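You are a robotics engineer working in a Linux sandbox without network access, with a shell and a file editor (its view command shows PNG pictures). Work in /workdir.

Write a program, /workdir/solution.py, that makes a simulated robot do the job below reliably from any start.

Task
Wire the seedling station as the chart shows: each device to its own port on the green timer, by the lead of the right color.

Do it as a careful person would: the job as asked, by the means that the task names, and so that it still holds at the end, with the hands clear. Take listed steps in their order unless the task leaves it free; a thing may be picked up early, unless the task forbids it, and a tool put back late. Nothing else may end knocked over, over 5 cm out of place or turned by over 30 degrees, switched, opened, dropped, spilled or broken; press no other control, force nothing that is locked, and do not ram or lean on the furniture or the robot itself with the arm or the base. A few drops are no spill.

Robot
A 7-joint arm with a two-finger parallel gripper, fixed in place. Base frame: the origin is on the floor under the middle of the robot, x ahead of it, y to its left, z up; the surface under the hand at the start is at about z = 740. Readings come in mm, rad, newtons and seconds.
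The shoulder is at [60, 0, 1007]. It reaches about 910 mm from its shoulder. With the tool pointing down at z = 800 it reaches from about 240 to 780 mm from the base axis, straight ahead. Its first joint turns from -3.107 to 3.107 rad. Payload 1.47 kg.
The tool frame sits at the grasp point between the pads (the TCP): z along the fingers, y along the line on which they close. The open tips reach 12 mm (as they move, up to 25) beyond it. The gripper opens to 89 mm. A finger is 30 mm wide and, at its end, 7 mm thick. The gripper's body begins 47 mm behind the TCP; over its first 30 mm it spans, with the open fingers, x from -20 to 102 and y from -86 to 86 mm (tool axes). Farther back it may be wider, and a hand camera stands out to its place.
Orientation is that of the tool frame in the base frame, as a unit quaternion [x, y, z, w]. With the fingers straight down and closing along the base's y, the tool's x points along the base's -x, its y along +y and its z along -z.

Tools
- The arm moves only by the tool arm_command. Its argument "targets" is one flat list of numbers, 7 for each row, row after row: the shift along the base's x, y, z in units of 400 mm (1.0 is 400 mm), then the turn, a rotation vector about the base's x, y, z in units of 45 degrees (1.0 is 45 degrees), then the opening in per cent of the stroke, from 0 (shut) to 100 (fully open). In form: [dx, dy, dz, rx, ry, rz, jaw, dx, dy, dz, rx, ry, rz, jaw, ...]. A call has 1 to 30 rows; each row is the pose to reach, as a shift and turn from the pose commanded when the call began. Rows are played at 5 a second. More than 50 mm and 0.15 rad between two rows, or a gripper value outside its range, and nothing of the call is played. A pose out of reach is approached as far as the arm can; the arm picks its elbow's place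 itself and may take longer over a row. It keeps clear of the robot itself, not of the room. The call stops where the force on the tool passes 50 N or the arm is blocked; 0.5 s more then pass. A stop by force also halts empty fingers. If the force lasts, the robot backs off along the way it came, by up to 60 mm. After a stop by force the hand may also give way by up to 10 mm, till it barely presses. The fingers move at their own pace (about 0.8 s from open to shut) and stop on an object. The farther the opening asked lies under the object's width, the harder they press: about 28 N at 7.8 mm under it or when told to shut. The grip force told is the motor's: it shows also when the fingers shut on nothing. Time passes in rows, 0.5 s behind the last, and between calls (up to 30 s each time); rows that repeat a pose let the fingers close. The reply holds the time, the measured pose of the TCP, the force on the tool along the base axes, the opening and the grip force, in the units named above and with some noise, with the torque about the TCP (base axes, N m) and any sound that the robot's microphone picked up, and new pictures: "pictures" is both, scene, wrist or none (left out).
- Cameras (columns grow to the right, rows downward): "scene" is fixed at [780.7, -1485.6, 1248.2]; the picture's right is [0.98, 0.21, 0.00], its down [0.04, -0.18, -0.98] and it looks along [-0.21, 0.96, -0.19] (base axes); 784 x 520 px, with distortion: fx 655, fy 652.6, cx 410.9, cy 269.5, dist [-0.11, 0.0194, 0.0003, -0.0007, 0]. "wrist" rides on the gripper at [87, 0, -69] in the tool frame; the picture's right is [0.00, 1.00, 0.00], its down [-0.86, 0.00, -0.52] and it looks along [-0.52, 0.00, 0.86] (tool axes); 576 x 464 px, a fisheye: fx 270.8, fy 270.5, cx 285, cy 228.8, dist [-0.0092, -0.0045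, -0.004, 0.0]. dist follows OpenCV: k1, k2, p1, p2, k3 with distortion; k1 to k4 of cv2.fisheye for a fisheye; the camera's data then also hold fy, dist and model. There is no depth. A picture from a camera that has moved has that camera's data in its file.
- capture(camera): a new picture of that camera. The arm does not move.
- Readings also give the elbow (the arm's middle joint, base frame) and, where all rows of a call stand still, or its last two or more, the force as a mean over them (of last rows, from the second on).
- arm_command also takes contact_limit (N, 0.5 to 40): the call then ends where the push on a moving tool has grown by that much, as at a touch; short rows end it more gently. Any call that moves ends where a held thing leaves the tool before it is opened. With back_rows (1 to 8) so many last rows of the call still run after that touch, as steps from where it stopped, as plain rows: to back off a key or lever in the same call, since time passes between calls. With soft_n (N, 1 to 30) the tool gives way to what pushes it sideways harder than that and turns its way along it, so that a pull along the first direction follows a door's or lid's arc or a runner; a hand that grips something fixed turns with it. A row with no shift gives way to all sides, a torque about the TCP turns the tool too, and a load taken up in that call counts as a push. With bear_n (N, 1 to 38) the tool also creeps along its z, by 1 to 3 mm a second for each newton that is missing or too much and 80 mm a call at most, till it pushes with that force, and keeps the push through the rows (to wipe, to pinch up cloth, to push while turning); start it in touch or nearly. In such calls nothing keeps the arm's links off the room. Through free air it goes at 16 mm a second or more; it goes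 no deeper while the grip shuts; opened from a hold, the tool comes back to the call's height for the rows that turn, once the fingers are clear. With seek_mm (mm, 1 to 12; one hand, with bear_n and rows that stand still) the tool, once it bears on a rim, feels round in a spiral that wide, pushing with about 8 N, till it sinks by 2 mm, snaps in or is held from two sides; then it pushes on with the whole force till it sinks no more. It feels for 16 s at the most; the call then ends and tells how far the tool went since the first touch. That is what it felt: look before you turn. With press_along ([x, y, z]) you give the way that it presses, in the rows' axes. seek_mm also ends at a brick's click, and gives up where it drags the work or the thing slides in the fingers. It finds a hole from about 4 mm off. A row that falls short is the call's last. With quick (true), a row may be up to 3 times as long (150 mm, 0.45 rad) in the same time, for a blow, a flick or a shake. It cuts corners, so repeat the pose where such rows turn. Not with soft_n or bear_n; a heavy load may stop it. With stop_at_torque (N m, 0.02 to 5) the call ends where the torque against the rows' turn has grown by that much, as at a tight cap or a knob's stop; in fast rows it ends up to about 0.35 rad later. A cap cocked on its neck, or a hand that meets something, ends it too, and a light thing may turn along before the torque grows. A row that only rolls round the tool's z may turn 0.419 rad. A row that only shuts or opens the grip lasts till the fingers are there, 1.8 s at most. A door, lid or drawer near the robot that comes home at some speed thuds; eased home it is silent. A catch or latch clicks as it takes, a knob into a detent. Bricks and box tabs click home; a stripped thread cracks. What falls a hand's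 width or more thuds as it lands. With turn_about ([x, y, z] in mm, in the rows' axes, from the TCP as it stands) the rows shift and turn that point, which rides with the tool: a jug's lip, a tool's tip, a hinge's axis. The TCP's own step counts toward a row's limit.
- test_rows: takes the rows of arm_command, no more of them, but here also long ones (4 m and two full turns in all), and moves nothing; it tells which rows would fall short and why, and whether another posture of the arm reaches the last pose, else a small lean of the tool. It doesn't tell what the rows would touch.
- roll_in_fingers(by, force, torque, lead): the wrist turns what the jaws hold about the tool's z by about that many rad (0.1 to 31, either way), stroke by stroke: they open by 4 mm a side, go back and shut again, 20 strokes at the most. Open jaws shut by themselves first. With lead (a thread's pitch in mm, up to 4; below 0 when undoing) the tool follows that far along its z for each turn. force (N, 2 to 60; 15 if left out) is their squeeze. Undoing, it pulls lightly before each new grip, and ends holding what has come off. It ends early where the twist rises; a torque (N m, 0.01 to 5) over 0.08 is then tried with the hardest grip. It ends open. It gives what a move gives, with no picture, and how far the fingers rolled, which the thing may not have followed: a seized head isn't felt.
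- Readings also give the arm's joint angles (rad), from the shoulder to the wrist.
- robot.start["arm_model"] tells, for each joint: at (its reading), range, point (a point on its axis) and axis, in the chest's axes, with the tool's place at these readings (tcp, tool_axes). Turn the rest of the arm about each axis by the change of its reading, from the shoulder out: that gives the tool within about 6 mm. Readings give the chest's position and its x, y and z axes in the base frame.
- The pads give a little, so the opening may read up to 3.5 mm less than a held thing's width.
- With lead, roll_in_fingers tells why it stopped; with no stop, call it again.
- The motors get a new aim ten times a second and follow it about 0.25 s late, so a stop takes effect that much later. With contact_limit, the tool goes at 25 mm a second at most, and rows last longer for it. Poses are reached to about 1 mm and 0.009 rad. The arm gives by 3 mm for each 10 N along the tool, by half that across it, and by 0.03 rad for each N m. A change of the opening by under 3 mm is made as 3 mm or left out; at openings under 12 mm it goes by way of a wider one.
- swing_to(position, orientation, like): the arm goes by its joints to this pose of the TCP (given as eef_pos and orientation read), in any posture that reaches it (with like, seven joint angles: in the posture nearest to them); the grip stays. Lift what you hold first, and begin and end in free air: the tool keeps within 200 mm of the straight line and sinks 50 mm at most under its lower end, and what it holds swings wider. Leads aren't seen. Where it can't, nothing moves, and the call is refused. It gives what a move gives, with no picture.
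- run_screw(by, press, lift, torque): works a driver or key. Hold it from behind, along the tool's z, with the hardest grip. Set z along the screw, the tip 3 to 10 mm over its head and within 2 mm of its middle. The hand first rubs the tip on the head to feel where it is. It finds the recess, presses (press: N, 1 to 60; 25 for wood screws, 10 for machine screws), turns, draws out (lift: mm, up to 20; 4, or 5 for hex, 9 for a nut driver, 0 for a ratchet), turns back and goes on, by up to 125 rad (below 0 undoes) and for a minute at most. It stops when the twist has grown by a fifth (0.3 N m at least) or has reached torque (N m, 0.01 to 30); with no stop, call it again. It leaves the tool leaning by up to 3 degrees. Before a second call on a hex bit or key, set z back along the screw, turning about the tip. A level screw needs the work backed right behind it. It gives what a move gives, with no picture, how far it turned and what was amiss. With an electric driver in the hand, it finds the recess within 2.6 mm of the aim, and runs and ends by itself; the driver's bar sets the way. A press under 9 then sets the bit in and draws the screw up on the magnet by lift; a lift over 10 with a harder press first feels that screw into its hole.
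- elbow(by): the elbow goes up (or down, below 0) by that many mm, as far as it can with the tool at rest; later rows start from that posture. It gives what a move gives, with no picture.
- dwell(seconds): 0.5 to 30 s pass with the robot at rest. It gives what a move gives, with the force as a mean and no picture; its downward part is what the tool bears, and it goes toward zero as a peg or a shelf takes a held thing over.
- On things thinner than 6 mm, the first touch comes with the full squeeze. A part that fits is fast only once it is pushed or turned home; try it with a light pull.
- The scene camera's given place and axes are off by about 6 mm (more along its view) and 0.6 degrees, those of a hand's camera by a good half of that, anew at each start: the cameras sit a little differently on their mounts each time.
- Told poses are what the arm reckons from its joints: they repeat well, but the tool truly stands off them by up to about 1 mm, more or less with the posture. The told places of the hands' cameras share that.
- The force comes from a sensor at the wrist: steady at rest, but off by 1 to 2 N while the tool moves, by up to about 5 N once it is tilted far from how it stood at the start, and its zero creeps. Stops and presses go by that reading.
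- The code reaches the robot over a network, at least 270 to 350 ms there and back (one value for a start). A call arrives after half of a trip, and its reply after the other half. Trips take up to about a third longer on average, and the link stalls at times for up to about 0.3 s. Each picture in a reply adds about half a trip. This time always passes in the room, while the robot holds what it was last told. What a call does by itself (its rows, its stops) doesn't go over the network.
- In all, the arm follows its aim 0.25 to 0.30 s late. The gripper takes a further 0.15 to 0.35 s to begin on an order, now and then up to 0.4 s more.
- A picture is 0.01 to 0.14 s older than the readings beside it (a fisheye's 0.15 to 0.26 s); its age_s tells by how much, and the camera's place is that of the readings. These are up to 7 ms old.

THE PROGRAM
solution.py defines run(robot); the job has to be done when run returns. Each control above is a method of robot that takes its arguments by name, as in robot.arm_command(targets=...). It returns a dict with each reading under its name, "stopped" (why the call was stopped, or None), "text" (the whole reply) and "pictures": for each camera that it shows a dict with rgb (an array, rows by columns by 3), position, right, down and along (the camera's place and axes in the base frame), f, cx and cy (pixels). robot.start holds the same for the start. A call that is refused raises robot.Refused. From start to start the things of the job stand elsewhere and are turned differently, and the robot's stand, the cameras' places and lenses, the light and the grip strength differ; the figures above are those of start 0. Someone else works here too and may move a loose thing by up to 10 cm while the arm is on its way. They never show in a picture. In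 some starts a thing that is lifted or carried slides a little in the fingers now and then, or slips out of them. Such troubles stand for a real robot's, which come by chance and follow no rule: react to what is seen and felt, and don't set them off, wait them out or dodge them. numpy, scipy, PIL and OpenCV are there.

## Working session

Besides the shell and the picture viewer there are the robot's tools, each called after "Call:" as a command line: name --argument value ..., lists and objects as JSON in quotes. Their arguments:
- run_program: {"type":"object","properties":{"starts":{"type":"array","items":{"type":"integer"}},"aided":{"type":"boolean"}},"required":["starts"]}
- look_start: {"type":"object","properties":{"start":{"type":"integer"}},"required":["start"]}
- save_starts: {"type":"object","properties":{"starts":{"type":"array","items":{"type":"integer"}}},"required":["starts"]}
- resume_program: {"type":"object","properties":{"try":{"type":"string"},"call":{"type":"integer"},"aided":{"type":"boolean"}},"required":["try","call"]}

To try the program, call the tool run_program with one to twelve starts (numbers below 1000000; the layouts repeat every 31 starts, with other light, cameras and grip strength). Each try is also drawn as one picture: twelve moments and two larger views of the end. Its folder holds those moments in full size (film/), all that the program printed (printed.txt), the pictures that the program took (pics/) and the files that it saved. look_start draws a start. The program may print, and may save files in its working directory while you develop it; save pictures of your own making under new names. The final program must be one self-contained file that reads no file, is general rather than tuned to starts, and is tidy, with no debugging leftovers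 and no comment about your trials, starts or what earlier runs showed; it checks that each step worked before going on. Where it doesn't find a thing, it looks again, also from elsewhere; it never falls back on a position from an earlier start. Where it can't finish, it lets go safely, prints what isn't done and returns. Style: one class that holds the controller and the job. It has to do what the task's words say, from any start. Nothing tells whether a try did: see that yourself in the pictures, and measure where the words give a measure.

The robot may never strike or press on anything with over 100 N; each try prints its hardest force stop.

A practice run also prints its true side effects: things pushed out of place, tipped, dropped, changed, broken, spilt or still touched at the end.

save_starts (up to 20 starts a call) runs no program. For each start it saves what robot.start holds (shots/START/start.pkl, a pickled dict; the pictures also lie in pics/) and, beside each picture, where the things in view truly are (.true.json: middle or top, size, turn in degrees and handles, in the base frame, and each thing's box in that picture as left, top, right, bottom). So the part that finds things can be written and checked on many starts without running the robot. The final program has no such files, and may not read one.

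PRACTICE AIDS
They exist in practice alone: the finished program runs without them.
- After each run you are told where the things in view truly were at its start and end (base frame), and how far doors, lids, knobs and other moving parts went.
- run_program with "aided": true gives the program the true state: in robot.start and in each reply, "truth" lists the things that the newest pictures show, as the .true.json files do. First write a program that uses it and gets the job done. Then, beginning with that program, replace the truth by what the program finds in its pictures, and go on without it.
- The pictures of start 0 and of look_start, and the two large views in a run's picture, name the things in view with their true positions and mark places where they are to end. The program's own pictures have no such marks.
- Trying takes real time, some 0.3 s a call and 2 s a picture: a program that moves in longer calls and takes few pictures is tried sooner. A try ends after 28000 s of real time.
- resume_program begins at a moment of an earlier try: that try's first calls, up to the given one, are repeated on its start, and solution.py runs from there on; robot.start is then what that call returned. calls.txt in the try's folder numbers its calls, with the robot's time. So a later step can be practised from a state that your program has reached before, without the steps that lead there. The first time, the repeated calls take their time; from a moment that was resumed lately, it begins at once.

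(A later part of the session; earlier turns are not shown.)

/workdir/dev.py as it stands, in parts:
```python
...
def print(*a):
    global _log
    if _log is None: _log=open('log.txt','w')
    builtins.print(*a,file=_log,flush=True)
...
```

View /workdir/v/s853_0.jpg

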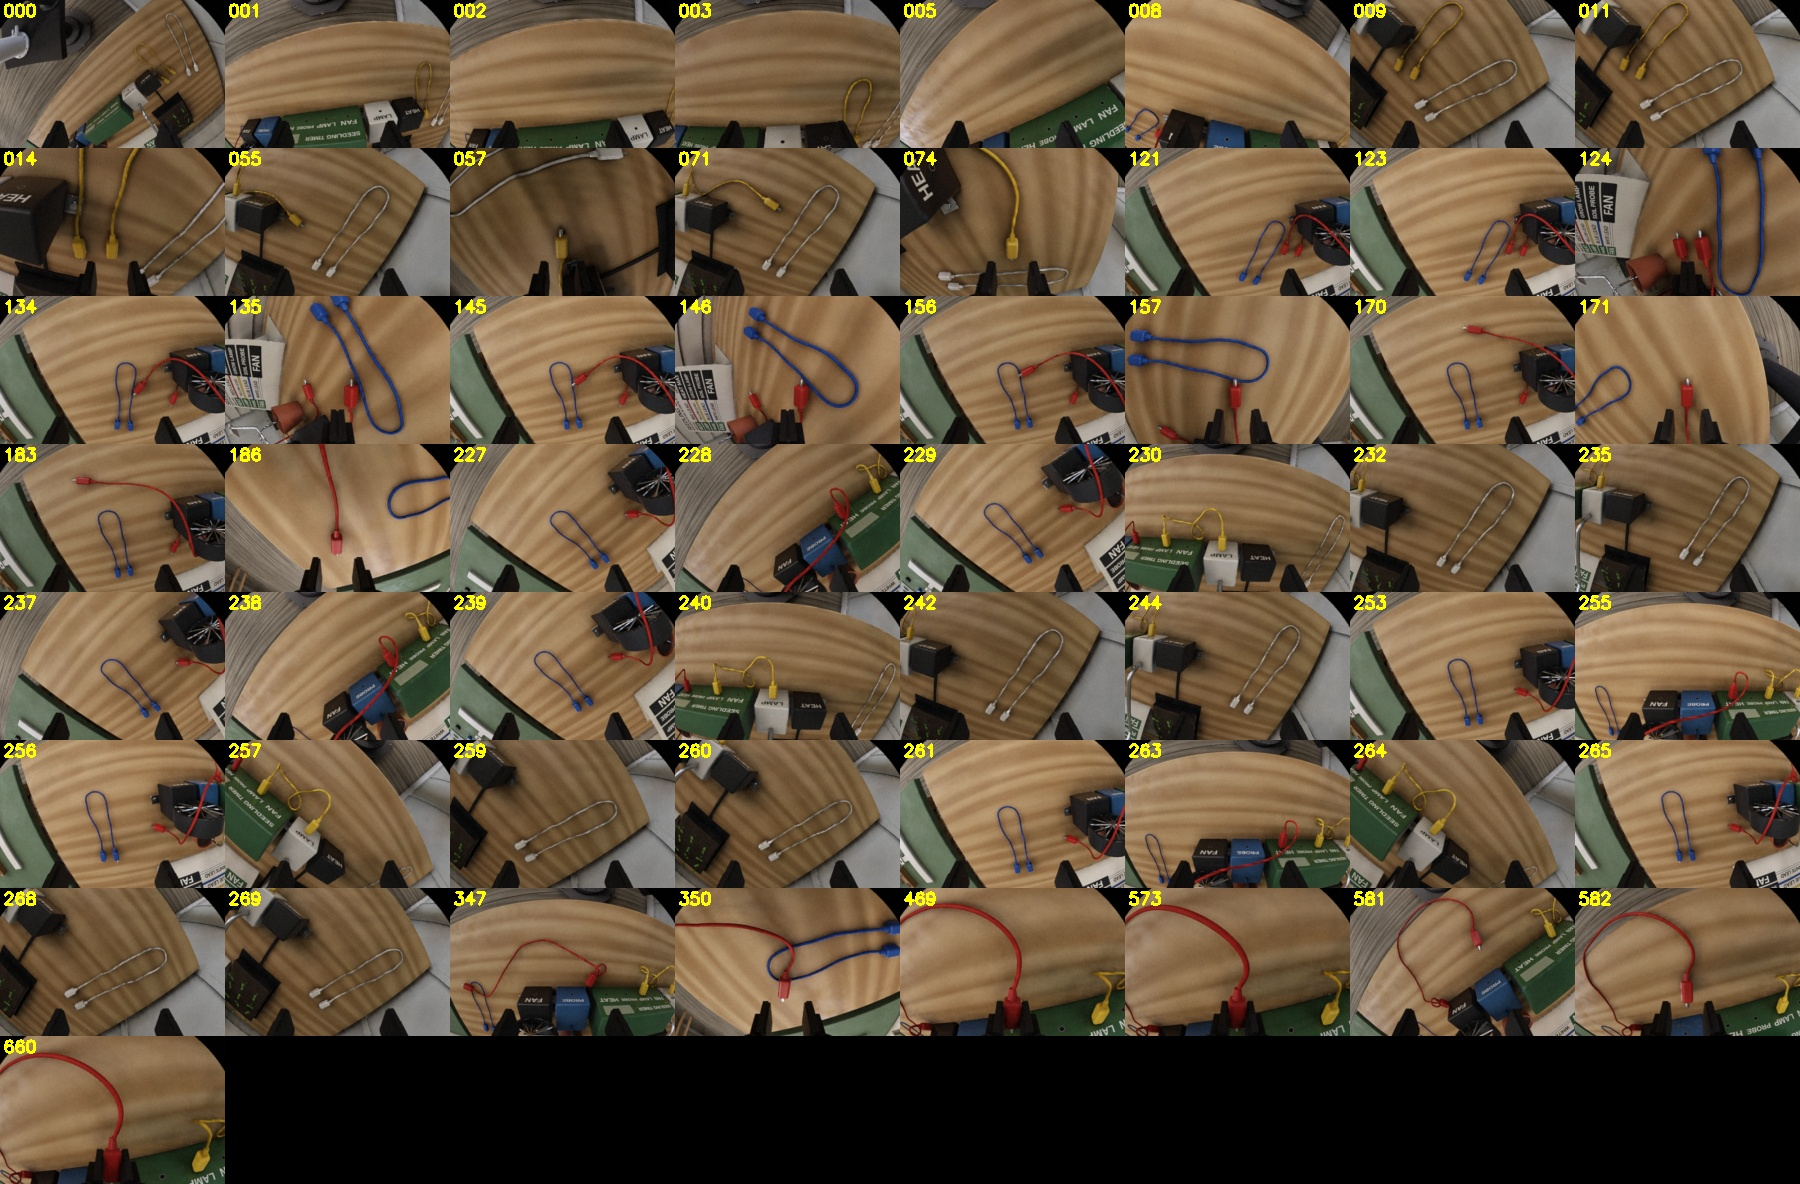

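View /workdir/v/s853_1.jpg

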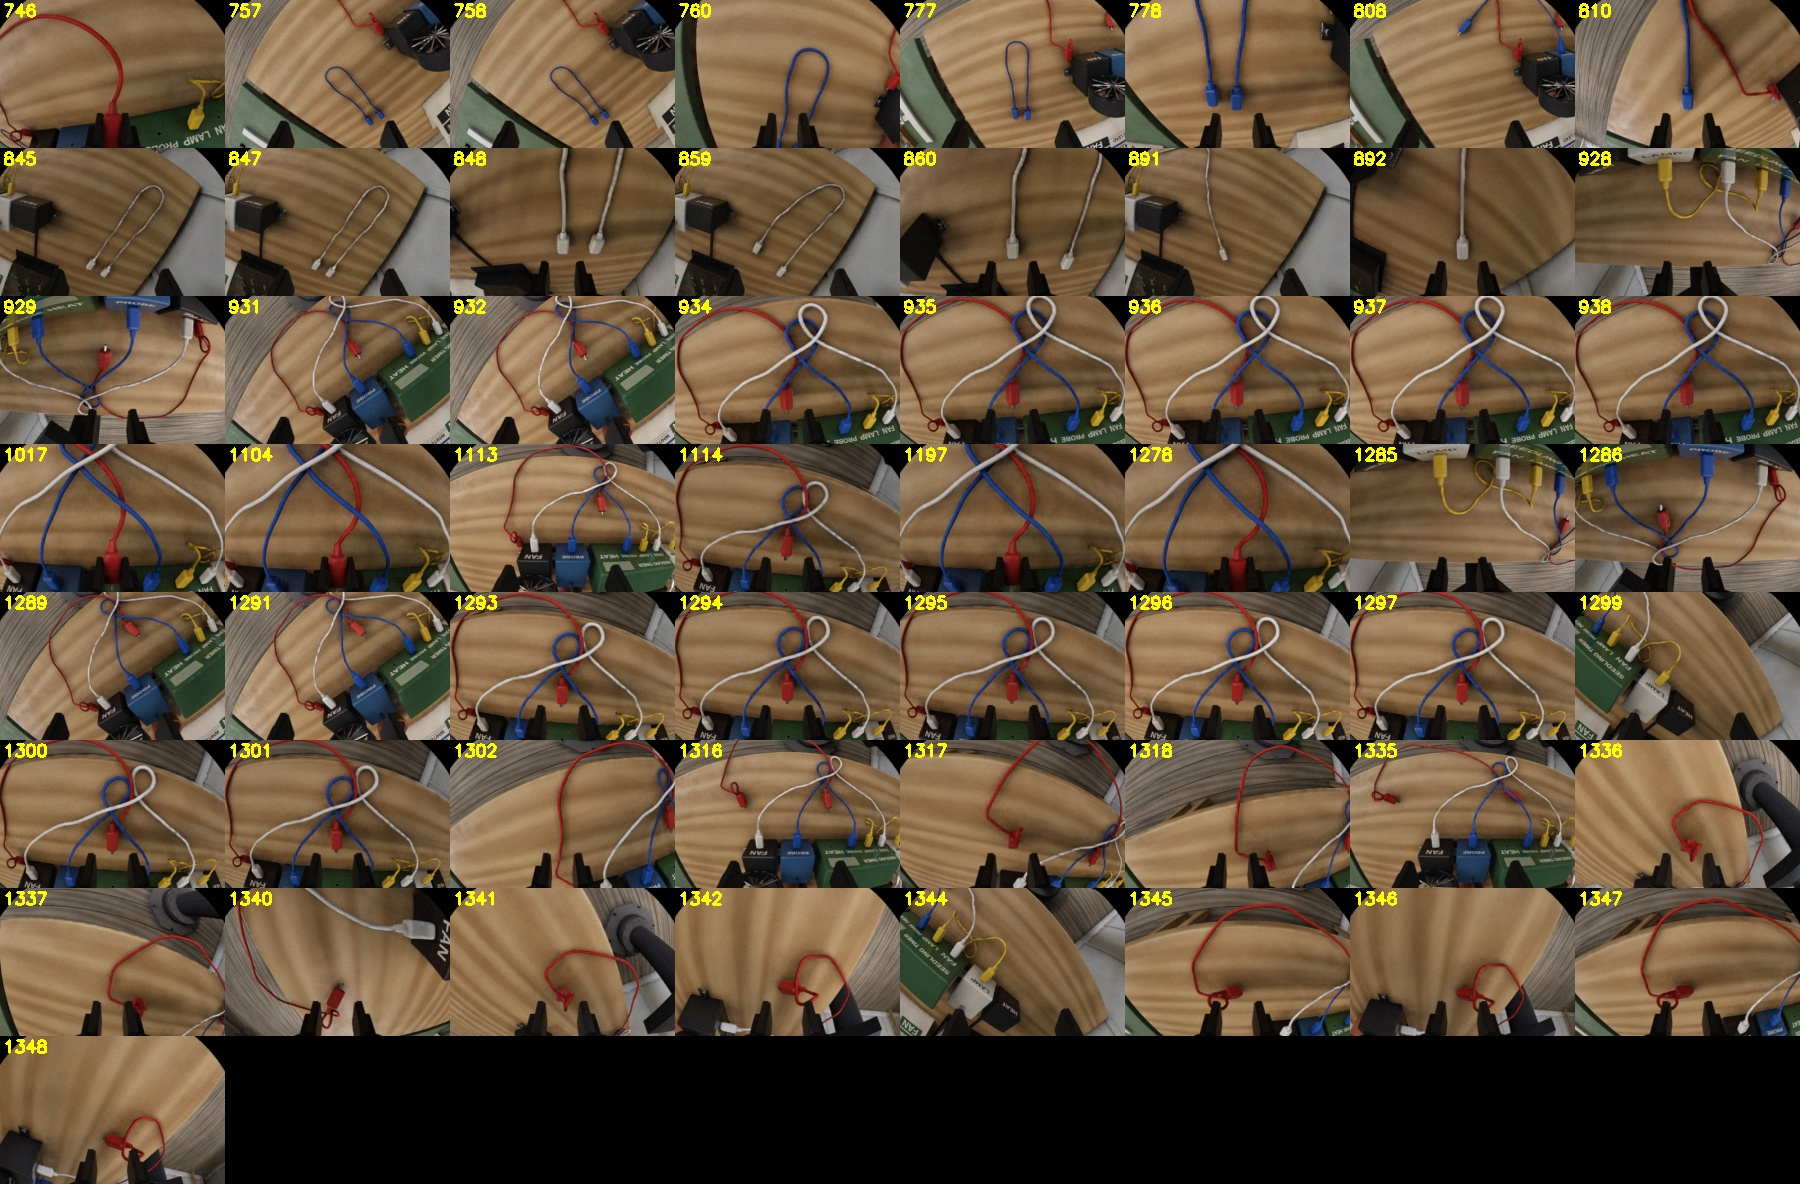

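View /workdir/v/s853_2.jpg

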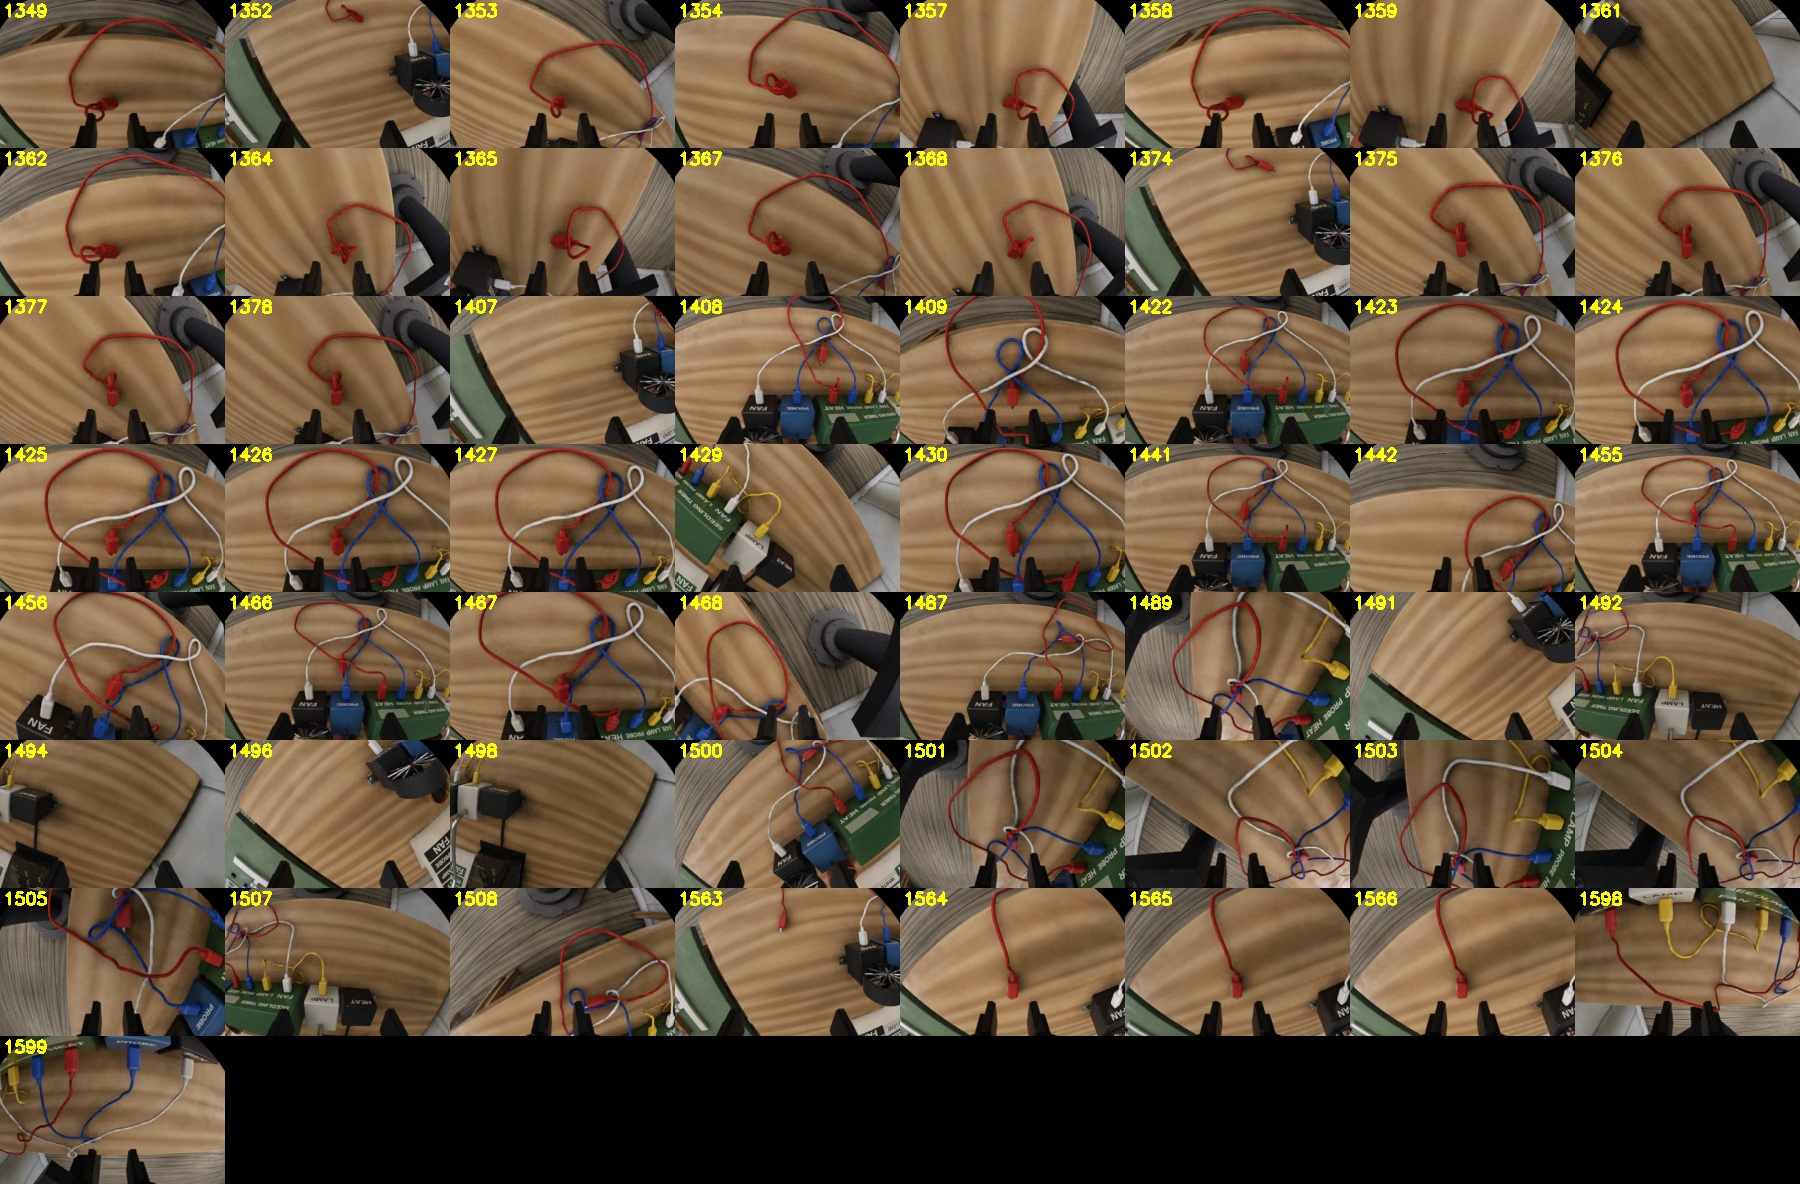

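```bash
cd /workdir && python - <<'E'
import cv2,numpy as np
d='runs/057_start853/pics/'
ims=[]
for n in ['186','347','350','469','582','660','938','1017','1566']:
    im=cv2.imread(d+n+'_wrist.png'); cv2.putText(im,n,(3,22),0,.8,(0,255,255),2); ims.append(im)
cv2.imwrite('v/b.jpg',np.vstack([np.hstack(ims[i:i+3]) for i in range(0,9,3)]),[1,92])
E
sed -n '255,480p' runs/057_start853/calls.txt | awk '{printf "%s:%s%s ", $1,$2,($4=="arm_command"?"":"("$4")")} END{print ""}'; cat peek.py; ls; ls runs/057_start853/film
```

```text
255:800.1 256:801.8 257:803.8 258:805.1 259:806.7 260:808.2 261:809.8 262:811.3 263:812.8 264:814.4 265:815.9 266:817.5 267:819.0 268:820.6 269:822.1 270:823.9 271:825.8 272:828.1 273:829.5 274:831.0 275:832.6 276:834.1 277:835.8 278:837.3 279:839.0 280:840.9 281:843.2 282:844.5 283:846.1 284:847.6 285:849.2 286:850.8 287:852.3 288:853.9 289:855.4 290:857.1 291:859.0 292:860.8 293:862.8 294:871.0 295:874.2 296:878.4(swing_to) 297:880.1 298:882.5 299:890.2 300:893.9 301:896.5 302:898.8 303:901.3 304:906.2 305:913.6 306:914.9(elbow) 307:922.3 308:923.6(elbow) 309:931.7 310:932.9(elbow) 311:934.0 312:935.2(elbow) 313:936.3 314:937.5(elbow) 315:938.7 316:939.9(elbow) 317:942.4 318:943.6(elbow) 319:946.1 320:947.3(elbow) 321:949.7 322:950.9(elbow) 323:957.7 324:959.0(elbow) 325:965.8 326:967.0(elbow) 327:974.0 328:975.2(elbow) 329:976.4 330:977.6(elbow) 331:978.8 332:980.0(elbow) 333:982.1 334:983.3(elbow) 335:987.4 336:988.7(elbow) 337:992.8 338:994.0(elbow) 339:998.2 340:999.4(elbow) 341:1003.5 342:1004.7(elbow) 343:1008.3 344:1009.5(elbow) 345:1010.6 346:1011.9(elbow) 347:1013.8 348:1015.5 349:1017.9 350:1019.2 351:1020.8 352:1022.4 353:1023.9 354:1025.5 355:1027.1 356:1028.6 357:1030.5 358:1032.3 359:1034.2 360:1036.5 361:1037.8 362:1039.4 363:1041.0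 364:1042.5 365:1044.1 366:1045.6 367:1047.1 368:1048.7 369:1050.6 370:1052.3 371:1054.4 372:1056.6 373:1057.9 374:1059.5 375:1061.0 376:1062.5 377:1064.0 378:1065.5 379:1067.1 380:1068.7 381:1070.2 382:1071.7 383:1073.2 384:1074.7 385:1076.7 386:1078.4 387:1080.3 388:1082.7 389:1084.0 390:1085.5 391:1087.1 392:1088.6 393:1090.1 394:1091.7 395:1093.4 396:1095.5 397:1097.8 398:1099.2 399:1100.7 400:1102.2 401:1103.8 402:1105.2 403:1106.9 404:1108.9 405:1111.2 406:1112.5 407:1114.1 408:1115.7 409:1117.2 410:1118.7 411:1120.4 412:1122.1 413:1123.8 414:1126.1 415:1127.4 416:1129.3(elbow) 417:1130.5 418:1131.7(elbow) 419:1133.7 420:1135.0(elbow) 421:1137.0 422:1139.2 423:1141.0 424:1142.2 425:1144.4 426:1145.6(elbow) 427:1149.0 428:1150.1 429:1152.3 430:1153.7 431:1155.2 432:1156.6 433:1158.0 434:1161.4 435:1162.6 436:1164.7 437:1166.4 438:1168.7 439:1170.0 440:1171.6 441:1173.0 442:1174.5 443:1176.0 444:1177.6 445:1179.2 446:1180.8 447:1182.3 448:1183.9 449:1185.8 450:1187.5 451:1189.5 452:1191.8 453:1193.2 454:1194.7 455:1196.2 456:1197.8 457:1199.3 458:1200.8 459:1202.3 460:1203.8 461:1205.4 462:1207.0 463:1208.5 464:1210.7 465:1212.4 466:1214.3 467:1216.7 468:1218.0 469:1219.5 470:1221.1 471:1222.6 472:1224.1 473:1225.7 474:1227.2 475:1228.7 476:1230.2 477:1231.8 478:1233.4 479:1234.9 480:1236.9 
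def run(robot):
    print(robot.start["text"])
__pycache__
an.sh
br.py
br.sh
build.sh
cal0.py
call.txt
cs.py
depth.py
dev.py
devfeel.py
devsol.py
exp.py
exp_base.py
firsts.py
g0.py
g1.py
g2.py
g3.py
g4.py
g5.py
gaps.pkl
geo.py
held.pkl
held.py
insp.pkl
job.py
last2.py
mont.py
ortho.py
p.sh
parts
parts_v10
parts_v11
parts_v12
parts_v13
parts_v14
parts_v2
parts_v3
parts_v5
parts_v6
parts_v7
parts_v8
parts_v9
peek.py
ph.py
pics
plate.py
proto.py
pushes.pkl
res.py
resume529.py
resume633.py
runs
sheet.py
sheet2.py
shots
show.py
solution.py
solution_v10.py
solution_v11.py
solution_v12.py
solution_v13.py
solution_v14.py
solution_v9.py
st0.pkl
st0.py
start0
sv.py
t1.py
t10.py
t11.py
t12.py
t13.py
t14.py
t15.py
t16.py
t17.py
t18.py
t19.py
t2.py
t20.py
t3.py
t4.py
t5.py
t6.py
t7.py
t8.py
t9.py
tg.py
tp.py
v
wire.py
wr.py
00_0s.png
01_93s.png
02_167s.png
03_331s.png
04_641s.png
05_987s.png
06_1217s.png
07_1659s.png
08_2272s.png
09_2943s.png
10_3268s.png
11_3704s.png
```

View /workdir/v/b.jpg

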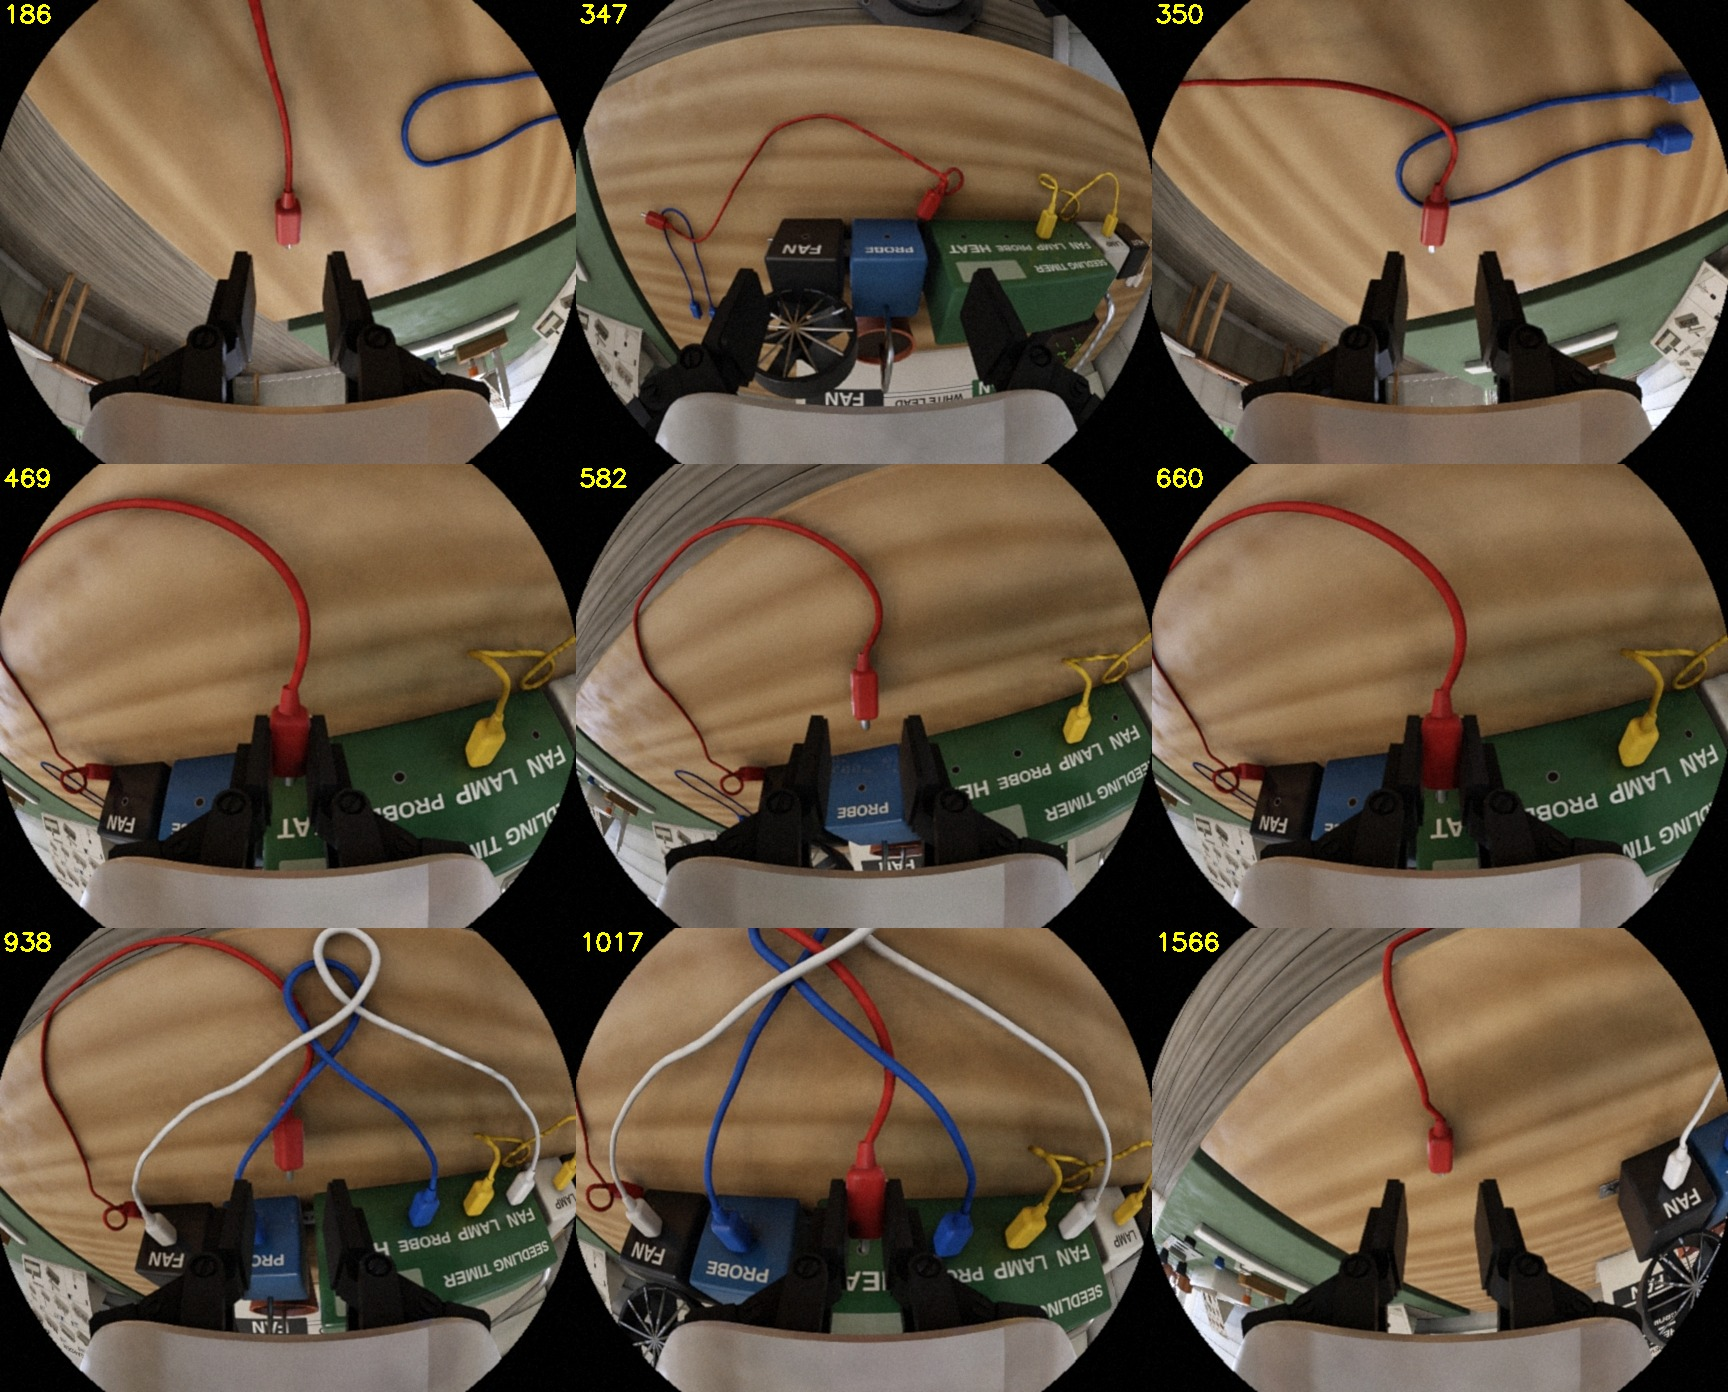

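```bash
cd /workdir && sed -n 1,412p solution.py
```

```text
"""Wires the seedling station: four leads, each from a timer port to its device.

Places are given in the station's frame, in mm: u into the front faces, v to
the left along them, h above the table, from the foot of the timer's front.
A hand pose is (u, v, h, yaw, tilt, roll) of the point that holds a plug's axis.
Yaw is where a held plug points, tilt leans the finger tips that way, and roll
leans them to the left of it (degrees).
"""
from contextlib import suppress
from functools import lru_cache
from itertools import cycle, product
from types import SimpleNamespace

import cv2
import numpy as np
from scipy import ndimage
from scipy.optimize import least_squares, minimize
from scipy.sparse.csgraph import dijkstra
from scipy.spatial.distance import cdist
from scipy.spatial.transform import Rotation


class SeedlingWiring:
    # The station: its sockets from left to right, and the wiring on its chart.
    SOCKETS = {"heat mat": 236.5, "grow lamp": 157.5, "timer FAN": 78.0, "timer LAMP": 26.0,
               "timer PROBE": -26.0, "timer HEAT": -78.0, "soil probe": -157.5, "fan": -236.5}
    CHART = {"yellow": ("timer LAMP", "grow lamp"), "red": ("timer HEAT", "heat mat"),
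             "blue": ("timer PROBE", "soil probe"), "white": ("timer FAN", "fan")}
    SOCKET_HEIGHT = 40.0
    PLAY = 2.5           # how far a plug that is home may seem to stand out
    TABLE_Z = 740.0
    BENCH = (-195.0, 300.0, -580.0, 590.0)
    # Solids as (u0, u1, v0, v1, h0, h1).
    CHART_ZONE = np.array([(172 + 0.3 * h, 400, -460, 150, h, h + 40) for h in range(0, 280, 40)])
    SOLIDS = np.array([
        (0, 80, -108, 108, 0, 115),       # timer
        (0, 60, 204, 269, 0, 76),         # heat mat controller
        (0, 80, 125, 190, 0, 76),         # lamp base
        (0, 80, -190, -125, 0, 76),       # probe box
        (0, 80, -269, -204, 0, 76),       # fan base
        (33, 70, -291, -182, 100, 162),   # fan ring
        (33, 70, -278, -195, 76, 186),
        (102, 184, -197, -115, 0, 72),    # pot
        (50, 150, -163, -151, 72, 135),   # probe wire
        (48, 110, 150, 165, 76, 190),     # lamp arm
        (100, 330, 150, 165, 160, 340),
        (185, 380, 165, 308, 0, 62),      # seed tray
        (26, 54, 269, 290, 0, 7),         # screw tabs
        (26, 54, -290, -269, 0, 7),
    ], float)

    # A lead. Its plug's body, sleeve and first bit of cord as (back, front, half width, heights).
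    CORD_RADIUS = 2.0
    PLUG_WIDTH = 16.0
    PLUG_SHAPE = ((-15, 15, 8, (0, 4, 8, 12, 16)), (-26, -15, 4, (6, 10)), (-36, -26, 2, (7,)))

    # The robot.
    SHOULDER = np.array([60.0, 0.0, 1007.0])
    STAND = np.array([(-200.0, 160, -213, 213, 0, 740)])    # a solid in the base frame
    GRIP_DEPTH = 20.5    # from the TCP to a held plug's axis
    TIP_DEPTH = 25.0     # from the TCP to the tips, at small openings
    STROKE = 89.0
    TILT = 15.0
    SETBACK = 6.0        # from a plug's middle back to where it is held
    PIN_REACH = 31.5     # from there to the tip of its pin
    HOVER = 60.0         # how far from a grip the hand takes its last look
    DRAG_HEIGHT = 30.0
    LANE = -120.0        # u of the free lane in front of the station
    INNER_LANE = -70.0   # farther from the table's edge, for a plug that has no other one trailing

    def __init__(self, robot):
        self.robot = robot
        self.reply = robot.start
        self.station = np.zeros(3)       # x, y and yaw in the base frame
        self.mount = np.zeros(6)         # correction of the wrist camera's turn and place
        self.jaw = self.STROKE
        self.follow_arm()
        self.seated = {}                 # socket: colour of the plug in it
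        self.pinched = {}                # socket: whether a cord seemed to be in its plug's way
        self.cords = {colour: np.zeros((0, 2)) for colour in self.CHART}    # points where a lead showed
        self.last_seen = {}              # colour: where its loose end was last
        self.plugs = []                  # the loose plugs of the lead in work
        self.failures = []               # grips on it that came to nothing, each with a weight
        self.drags = 0                   # how often it has been moved

    # ------------------------------------------------------------------ frames

    @staticmethod
    def heading(yaw):
        return np.array([np.cos(np.radians(yaw)), np.sin(np.radians(yaw))])

    @staticmethod
    def direction(way):
        return np.degrees(np.arctan2(way[..., 1], way[..., 0]))

    @staticmethod
    def wrap(angle):
        return (angle + 180.0) % 360.0 - 180.0

    @staticmethod
    def tool_turn(pose):
        return Rotation.from_euler("ZXY", [pose[3], pose[5], 180.0 - pose[4]], degrees=True)

    @staticmethod
    def shifted(pose, du=0.0, dv=0.0, dh=0.0):
        return pose + np.array([du, dv, dh, 0, 0, 0])

    def backed(self, pose, distance):
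        """The pose, drawn back along the fingers."""
        return self.shifted(pose, *self.tool_turn(pose).apply([0, 0, -distance]))

    def station_frame(self, station=None):
        x, y, yaw = self.station if station is None else station
        return np.array([x, y, self.TABLE_Z]), Rotation.from_euler("z", yaw, degrees=True)

    def to_base(self, pose):
        """The TCP's place and turn in the base frame for a hand pose."""
        origin, frame = self.station_frame()
        turn = frame * self.tool_turn(pose)
        return origin + frame.apply(pose[:3]) - turn.apply([0, 0, self.GRIP_DEPTH]), turn

    def to_pose(self, place, turn):
        origin, frame = self.station_frame()
        yaw, roll, pitch = (frame.inv() * turn).as_euler("ZXY", degrees=True)
        near = self.aim_yaw - self.station[2]
        point = frame.inv().apply(place + turn.apply([0, 0, self.GRIP_DEPTH]) - origin)
        return np.r_[point, near + self.wrap(yaw - near), self.wrap(180.0 - pitch), roll]

    def aim(self):
        return self.to_pose(self.aim_place, self.aim_turn)

    def measured(self):
        return self.to_pose(np.array(self.reply["eef_pos"]),
                            Rotation.from_quat(self.reply["orientation"]))

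    def follow_arm(self):
        """Takes the measured pose as the aim, with the whole turns that the last joint has made."""
        self.aim_place = np.array(self.reply["eef_pos"], float)
        self.aim_turn = Rotation.from_quat(self.reply["orientation"])
        yaw = self.aim_turn.as_euler("ZXY", degrees=True)[0]
        near = self.direction(self.aim_place - self.SHOULDER) + 180 - np.degrees(self.reply["joint angles"][6])
        self.aim_yaw = near + self.wrap(yaw - near)

    def wrench(self):
        """The force on the tool and the torque about the TCP (N mm), along the station's axes."""
        force = self.reply.get("mean force", self.reply["force"])
        return self.station_frame()[1].inv().apply([force, 1000 * np.array(self.reply["torque"])])

    def shoulder(self):
        (x, y), (cos, sin) = self.SHOULDER[:2] - self.station[:2], self.heading(self.station[2])
        return np.array([cos * x + sin * y, cos * y - sin * x, self.SHOULDER[2] - self.TABLE_Z])

    def bearing(self, point):
        """The direction in which a point lies from the shoulder."""
        return self.direction(np.asarray(point[:2]) - self.shoulder()[:2])

    def wrist(self, pose):
        """The way from the shoulder to the wrist, and how far the arm stretches for it."""
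        along = self.tool_turn(pose).apply([0, 0, 1])
        span = pose[:3] - (247 + self.GRIP_DEPTH) * along - self.shoulder()
        axial = span @ along
        return span, np.hypot(np.linalg.norm(span - axial * along) - 76, axial)

    def stop_yaw(self, pose):
        """The yaw at which the hand points along the forearm. The last joint's stops lie there and a turn on."""
        span, stretch = self.wrist(pose)
        level, stretch = np.hypot(*span[:2]), np.clip(stretch, 100, 648)
        bend = 13 + np.degrees(np.arccos((351 ** 2 - 298 ** 2 + stretch ** 2) / (702 * stretch)))
        cos, sin = self.heading(np.degrees(np.arctan2(span[2], level - 60)) - bend)
        forearm = self.tool_turn(pose).inv().apply(np.r_[cos * span[:2] / level, sin])
        bearing = self.bearing(pose)
        return bearing + self.wrap(pose[3] - self.direction(-forearm) - bearing)

    def wound(self, pose, slack=9.0):
        """The pose with the whole turns of yaw that the last joint allows, nearest to the present.

        The elbow makes up for a little slack beyond the stops.
        """
        stop, now = self.stop_yaw(pose), self.aim()[3]
        offset = self.wrap(pose[3] - stop)
        yaws = [stop + turn for turn in (offset, offset + 360) if -slack <= turn <= 360 + slack]
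        return np.r_[pose[:3], min(yaws, key=lambda yaw: abs(yaw - now)), pose[4:]]

    def within_stops(self, pose, margin):
        stop = self.stop_yaw(pose)
        return np.r_[pose[:3], np.clip(pose[3], stop + margin, stop + 360 - margin), pose[4:]]

    def in_reach(self, pose, slack=0.0):
        return 155 - slack < self.wrist(pose)[1] < 630 + slack

    def pulled_in(self, pose):
        """The pose, brought toward the shoulder or away from it till the arm reaches it."""
        pose = np.array(pose, float)
        outward = self.heading(self.bearing(pose))
        for _ in range(100):
            if self.in_reach(pose, -10):
                break
            pose[:2] += outward * (5 if self.wrist(pose)[1] < 400 else -5)
        return pose

    # ------------------------------------------------------------------ room for the hand

    def hand_solids(self, jaw):
        """The hand's body and fingers as boxes in the tool frame, at an opening in mm."""
        half = jaw / 2
        tip = self.TIP_DEPTH - 13 * max(0.0, (jaw - 20) / 69) ** 2
        body = [(-38, 38, -52, 52, -160, -70), (-46, 46, -46, 46, -250, -160),
                (30, 103, -20, 20, -110, -47), (-66, -38, -22, 22, -140, -92)]
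        fingers = [(-16, 16, *sorted((side * half, side * (half + reach))), top, bottom)
                   for side in (-1, 1)
                   for reach, top, bottom in ((7, tip - 20, tip), (14, tip - 48, tip - 16),
                                              (26, tip - 75, tip - 42), (45, -100, tip - 62))]
        return np.array(body, float), np.array(fingers, float)

    @lru_cache(maxsize=None)
    def hand_points(self, jaw):
        """Points on the hand's surface, from the grip point, in the tool's axes."""
        points = []
        for box in np.vstack(self.hand_solids(jaw)).reshape(-1, 3, 2):
            ticks = [np.linspace(low, high, 2 + int((high - low) // 28)) for low, high in box]
            block = self.grid(*ticks).reshape(-1, 3)
            points.append(block[((block == box[:, 0]) | (block == box[:, 1])).any(1)])
        return np.vstack(points) - [0, 0, self.GRIP_DEPTH]

    def solids(self):
        """The station's solids and the plugs that are in it."""
        plugs = [(-42, 0, self.SOCKETS[name] - 9, self.SOCKETS[name] + 9, 31, 49) for name in self.seated]
        return np.vstack([self.SOLIDS, *plugs])

    @staticmethod
    def distance_to(boxes, points):
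        squares = 0.0
        for axis in range(3):
            x = points[:, axis, None]
            squares += np.maximum(np.maximum(boxes[:, 2 * axis] - x, x - boxes[:, 2 * axis + 1]), 0) ** 2
        return np.sqrt(squares.min(1))

    def clearance(self, pose, jaw):
        """How far the hand stays from the station and its chart."""
        points = self.hand_points(round(jaw)) @ self.tool_turn(pose).as_matrix().T + pose[:3]
        return self.distance_to(np.vstack([self.solids(), self.CHART_ZONE]), points).min()

    def room_along(self, poses, jaw):
        """The least clearance on a way; below 0 if a part of it is out of reach."""
        room = np.inf
        for start, goal in zip(poses, poses[1:]):
            change = goal - start
            count = 2 + int(max(np.linalg.norm(change[:3]) / 15, np.linalg.norm(change[3:]) / 8))
            for pose in np.linspace(start, goal, count)[1:]:
                room = min(room, self.clearance(pose, jaw) if self.in_reach(pose, 6) else -1)
                if room <= 0:
                    return room
        return room

    # ------------------------------------------------------------------ motion

    def move(self, *poses, jaw=None, step=45.0, rest=0, picture=False, **options):
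        """Goes through the poses in straight lines; tells whether it got to the last."""
        self.jaw = self.jaw if jaw is None else jaw
        path, last = [], self.aim()
        for pose in poses:
            change = pose - last
            turn = np.radians(abs(change[3:]).sum())
            count = int(np.ceil(max((np.linalg.norm(change[:3]) + 25 * turn) / step, turn / 0.135)))
            path += [last + change * (i + 1) / count for i in range(count)]
            last = pose
        path += [last] * max(rest, 2 * picture, not path)
        for first in range(0, len(path), 30):
            if picture and first + 30 >= len(path):
                options["pictures"] = "wrist"
            if not self.play(path[first:first + 30], **options):
                return False
        return True

    def play(self, path, pressing=False, **options):
        """Sends one call. The next one starts from the measured pose, unless a push is kept up."""
        goals = [self.to_base(pose) for pose in path]
        rows = [np.r_[(place - self.aim_place) / 400,
                      (turn * self.aim_turn.inv()).as_rotvec() / (np.pi / 4),
                      np.clip(100 * self.jaw / self.STROKE, 0, 100)] for place, turn in goals]
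        self.reply = self.robot.arm_command(targets=np.ravel(rows).tolist(), **options)
        arrived = not self.reply["stopped"] and "out of reach" not in self.reply["text"]
        self.follow_arm()
        if arrived and pressing:
            self.aim_place, self.aim_turn = goals[-1]
        return arrived

    def in_lane(self, pose, lane=None):
        """The nearest pose in a lane along the station that keeps the arm off the mast on the robot's left."""
        u, shoulder = lane or min(pose[0], self.LANE), self.shoulder()
        v = shoulder[1] + (u - shoulder[0]) * np.tan(np.radians(min(85 - self.station[2], 80)))
        return np.r_[u, min(pose[1], v), pose[2:5], 0]

    def routes(self, start, goal, heights, lane):
        """Ways from pose to pose that go up, along a lane or else straight over, and down; the shorter first."""
        for height in heights:
            up, over = (self.pulled_in(self.backed(p, max(0.0, height - p[2]))) for p in (start, goal))
            if not lane:
                yield [up, over, goal]
            for wide in (0, 40, 80):
                out, back = (self.pulled_in(self.shifted(p, dv=np.sign(p[1]) * wide * (p[0] > -30)))
                             for p in (up, over))
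                leave, enter = (self.in_lane(np.r_[p[:2], height, p[3:]], lane) for p in (out, back))
                along = [self.within_stops(self.pulled_in(pose), 15) for pose in np.linspace(leave, enter, 5)]
                yield [up, out, *along, back, over, goal]

    def route(self, goal, heights, lane=None):
        """The first way to a pose on which the hand is free, else the one with the most room: (room, way)."""
        start, best = self.aim(), (-np.inf, None)
        jaw = max(self.jaw, self.reply["opening"])
        enough = max(3.0, min(15.0, self.clearance(start, jaw), self.clearance(goal, jaw)) - 3)
        for way in self.routes(start, goal, heights, lane):
            room = self.room_along([start, *way], jaw)
            if room >= enough:
                return room, way
            if room >= best[0]:
                best = (room, way)
        return best

    def travel(self, goal, jaw=None, **options):
        """Takes the empty hand to a pose, feeling its way where that is tight.

        The hand narrows before it goes, and opens when it is there.
        """
        jaw = self.jaw if jaw is None else jaw
        self.jaw = min(self.jaw, jaw)
        goal = self.wound(np.array(goal, float))
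        change = goal - self.aim()
        near = np.hypot(*change[:2]) < 70 and abs(change[3]) < 60
        room, way = self.route(goal, (50, 110, 170, 230)[not near:])
        care = {"contact_limit": 6} if room < 5 else {}
        if jaw > self.jaw:
            return self.move(*way, **care) and self.move(jaw=jaw, **options)
        return self.move(*way, **care, **options)

    def raise_elbow(self):
        """Undoes the elbow's sideways drift, which else takes the arm to the mast or the first joint to its stop."""
        if 0.3 < abs(self.reply["joint angles"][2]) < 1.6:
            self.reply = self.robot.elbow(by=200)
            self.follow_arm()

    def straighten_arm(self):
        """Raises the elbow; if the shoulder has turned too far for that, the empty hand swings it back."""
        self.raise_elbow()
        if abs(self.reply["joint angles"][2]) > 1.1:
            pose = self.aim()
            offset = np.clip(pose[3] - self.bearing(pose), 30, 330)
            pose = self.pulled_in(self.in_lane(np.r_[pose[:2], 280, 0, 0, 0]))
            pose[3] = self.bearing(pose) + offset
            self.move(*self.route(pose, (110, 170))[1], contact_limit=6)
            like = [np.radians(self.direction(self.aim_place - self.SHOULDER)), 0, 0, 2, 0, 1,
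                    np.radians(180 - offset)]
            with suppress(self.robot.Refused):
                self.reply = self.robot.swing_to(position=self.reply["eef_pos"], like=list(map(float, like)),
                                                 orientation=self.reply["orientation"])
                self.follow_arm()

    # ------------------------------------------------------------------ camera

    def view(self, shot=None, station=None, mount=None):
        """A wrist picture with its corrected camera, in the station's frame."""
        shot = self.reply["pictures"]["wrist"] if shot is None else shot
        mount = self.mount if mount is None else mount
        origin, frame = self.station_frame(station)
        told = np.array([shot["right"], shot["down"], shot["along"]], float)
        axes = Rotation.from_rotvec(mount[:3]).as_matrix() @ told @ frame.as_matrix()
        eye = frame.inv().apply(shot["position"] + mount[3:] @ told - origin)
        return SimpleNamespace(shot=shot, rgb=shot["rgb"], axes=axes, eye=eye)

    def look(self, pose=None, **options):
        """The view from a pose, or from as near to it as the arm got."""
        if pose is None or not self.travel(pose, picture=True, **options):
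            self.move(picture=True)
        if "wrist" not in self.reply.get("pictures", {}):
            return self.view(self.robot.capture(camera="wrist")["pictures"]["wrist"])
        return self.view()

    @staticmethod
    def lens(shot, angle):
        return angle * np.polyval([*shot["dist"][3::-1], 1.0], angle * angle)

    def project(self, view, points):
        shot = view.shot
        x, y, z = np.moveaxis((points - view.eye) @ view.axes.T, -1, 0)
        radius = np.hypot(x, y) + 1e-9
        scale = self.lens(shot, np.minimum(np.arctan2(radius, z), 1.4)) / radius
        return np.stack([shot["cx"] + shot["f"] * scale * x, shot["cy"] + shot["fy"] * scale * y], -1)

    def rays(self, view, pixels):
        shot = view.shot
        x, y = (pixels[..., 0] - shot["cx"]) / shot["f"], (pixels[..., 1] - shot["cy"]) / shot["fy"]
        radius = np.hypot(x, y) + 1e-9
        angle = radius
        for _ in range(4):
            angle = angle * radius / self.lens(shot, np.minimum(angle, 1.4))
        side = np.sin(angle) / radius
        return np.stack([side * x, side * y, np.cos(angle)], -1) @ view.axes

    def sample(self, view, image, points):
        """An image's values where a grid of points shows in it."""
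        pixels = self.project(view, points).astype(np.float32)
        return cv2.remap(image, pixels[..., 0], pixels[..., 1], cv2.INTER_LINEAR)

    @staticmethod
    def grid(us, vs, hs):
        return np.stack(np.meshgrid(us, vs, hs, indexing="ij"), -1).astype(float)

    @staticmethod
    def above(value, level, width):
        """A soft threshold."""
        return 0.5 + 0.5 * np.tanh((value - level) / (2 * width))
```

```bash
cd /workdir && cat > peek.py <<'E'
def run(robot):
    print(robot.start["text"])
E
cp peek.py solution.py; cat resume633.py | head -40; cat dev.py | head -80
```

```text
import sys; sys.path.insert(0,'/workdir')
import numpy as np, job, dev
def run(robot):
    s=dev.instrument(job.SeedlingWiring)(robot)
    s.station=np.array([359.0,331.5,45.0])
    s.seated={n:c for c,ns in s.CHART.items() for n in ns}
    s.pinched=dict.fromkeys(s.seated,False)
    s.jaw=s.reply['opening']
    sg=s.slack_grips
    def g(t,c,e):
        r=list(sg(t,c,e)); dev.print('SLACK',c,(s.on_map(t.colours[c],e)>.6).sum(),'seen',s.on_map(t.seen,e).mean().round(2),e[[0,-1],1],[(x.pose.round().tolist(),round(x.cost,1)) for x in sorted(r,key=lambda x:x.cost)[:3]]); return r
    s.slack_grips=g
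    s.wire_all()
import pickle, time, builtins, numpy as np
_log=None
def print(*a):
    global _log
    if _log is None: _log=open('log.txt','w')
    builtins.print(*a,file=_log,flush=True)
class Spy:
    """Logs each call of the robot."""
    def __init__(s,robot):
        s._r=robot; s.start=robot.start; s.Refused=robot.Refused; s.n=0; s.log=[]
    def __getattr__(s,name):
        f=getattr(s._r,name)
        def g(**k):
            o=f(**k); s.n+=1
            extra=[l for l in o['text'].split('\n') if not l.startswith(('chest','elbow','joints allow','t:','eef_pos','orientation','force','mean force','torque','opening','finger_force','joint angles'))]
            job=getattr(s,'job',None)
            if 'eef_pos' in o and job is not None:
                from scipy.spatial.transform import Rotation
                m=job.to_pose(np.array(o['eef_pos']),Rotation.from_quat(o['orientation'])); m[3]=job.wrap(m[3])
                F=job.station_frame()[1].inv().apply(o.get('mean force',o['force']))
                if o.get('pictures') and o.get('truth'):
                    org,fr=job.station_frame()
                    extra.append('TRUE '+' '.join(f"{t['name'][0]}{np.round(fr.inv().apply(np.array(t['centre'])-org)).astype(int).tolist()}/{job.wrap(t['yaw']+90-job.station[2]):.0f}/{t.get('tilt')}".replace(' ','') for t in o['truth'] if t['name'].endswith('plug')))
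                print(f"  #{s.n} {name[:4]} t={o['t']} at={m.round(1).tolist()} F={F.round(1).tolist()} w={o['opening']} q137={o['joint angles'][0]:.1f},{o['joint angles'][2]:.1f},{o['joint angles'][6]:.1f}",'PIC' if o.get('pictures') else '',' | '.join(x[:250] for x in extra))
            else: print(f'  #{s.n} {name}',o['text'][:300])
            return o
        return g
def instrument(cls):
    import sys; sys.modules[cls.__module__].print=print
    class Dev(cls):
        def __init__(s,robot):
            spy=Spy(robot); super().__init__(spy); spy.job=s; s._seen=set(); s._keep=[]
        def view(s,shot=None,station=None,mount=None):
            v=super().view(shot,station,mount)
            if station is None and id(v.shot) not in s._seen:
                s._seen.add(id(v.shot)); s._keep.append(v.shot)
                d=dict(shot=v.shot,station=s.station.copy(),mount=s.mount.copy(),jaw=s.jaw,truth=s.reply.get('truth'),seated=dict(s.seated),pose=s.measured(),reply={k:x for k,x in s.reply.items() if k!='pictures'})
                pickle.dump(d,open(f'view_{s.robot.n:04d}.pkl','wb'))
            return v
        def choose_grip(s,table,colour,*a,**k):
            t=time.process_time(); g=super().choose_grip(table,colour,*a,**k)
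            print('GRIP',colour,'->',g and (colour,g.kind,g.pose.round(1).tolist(),g.jaw,'cost %.1f'%g.cost,'plug',g.plug.place.round(1).tolist(),'m%.2f s%.2f'%(g.plug.match,getattr(g.plug,'sure',0)))+((round(g.leash),'to',g.way[-1][[0,1,3]].round().tolist()) if g.way else ()),'cpu %.1f'%(time.process_time()-t),[p.place.round().tolist()+[round(float(p.match),2)] for p in s.plugs]); return g
    def wrap(name):
        f=getattr(cls,name)
        def g(s,*a,**k):
            print('>>',name); r=f(s,*a,**k); print('<<',name,r.clicked if name=='push_home' else r if isinstance(r,(bool,np.bool_,str,list,dict)) else ''); return r
        setattr(Dev,name,g)
    for n in ('find_station','take','rake','plug_in','push_home','lay_aside','grip_anew','set_down','inspect','reseat','insert','hoist','unplug','free_loose_end','draw_in_slack','feel_for','measure_gaps'):
        if hasattr(cls,n): wrap(n)
    return Dev
```

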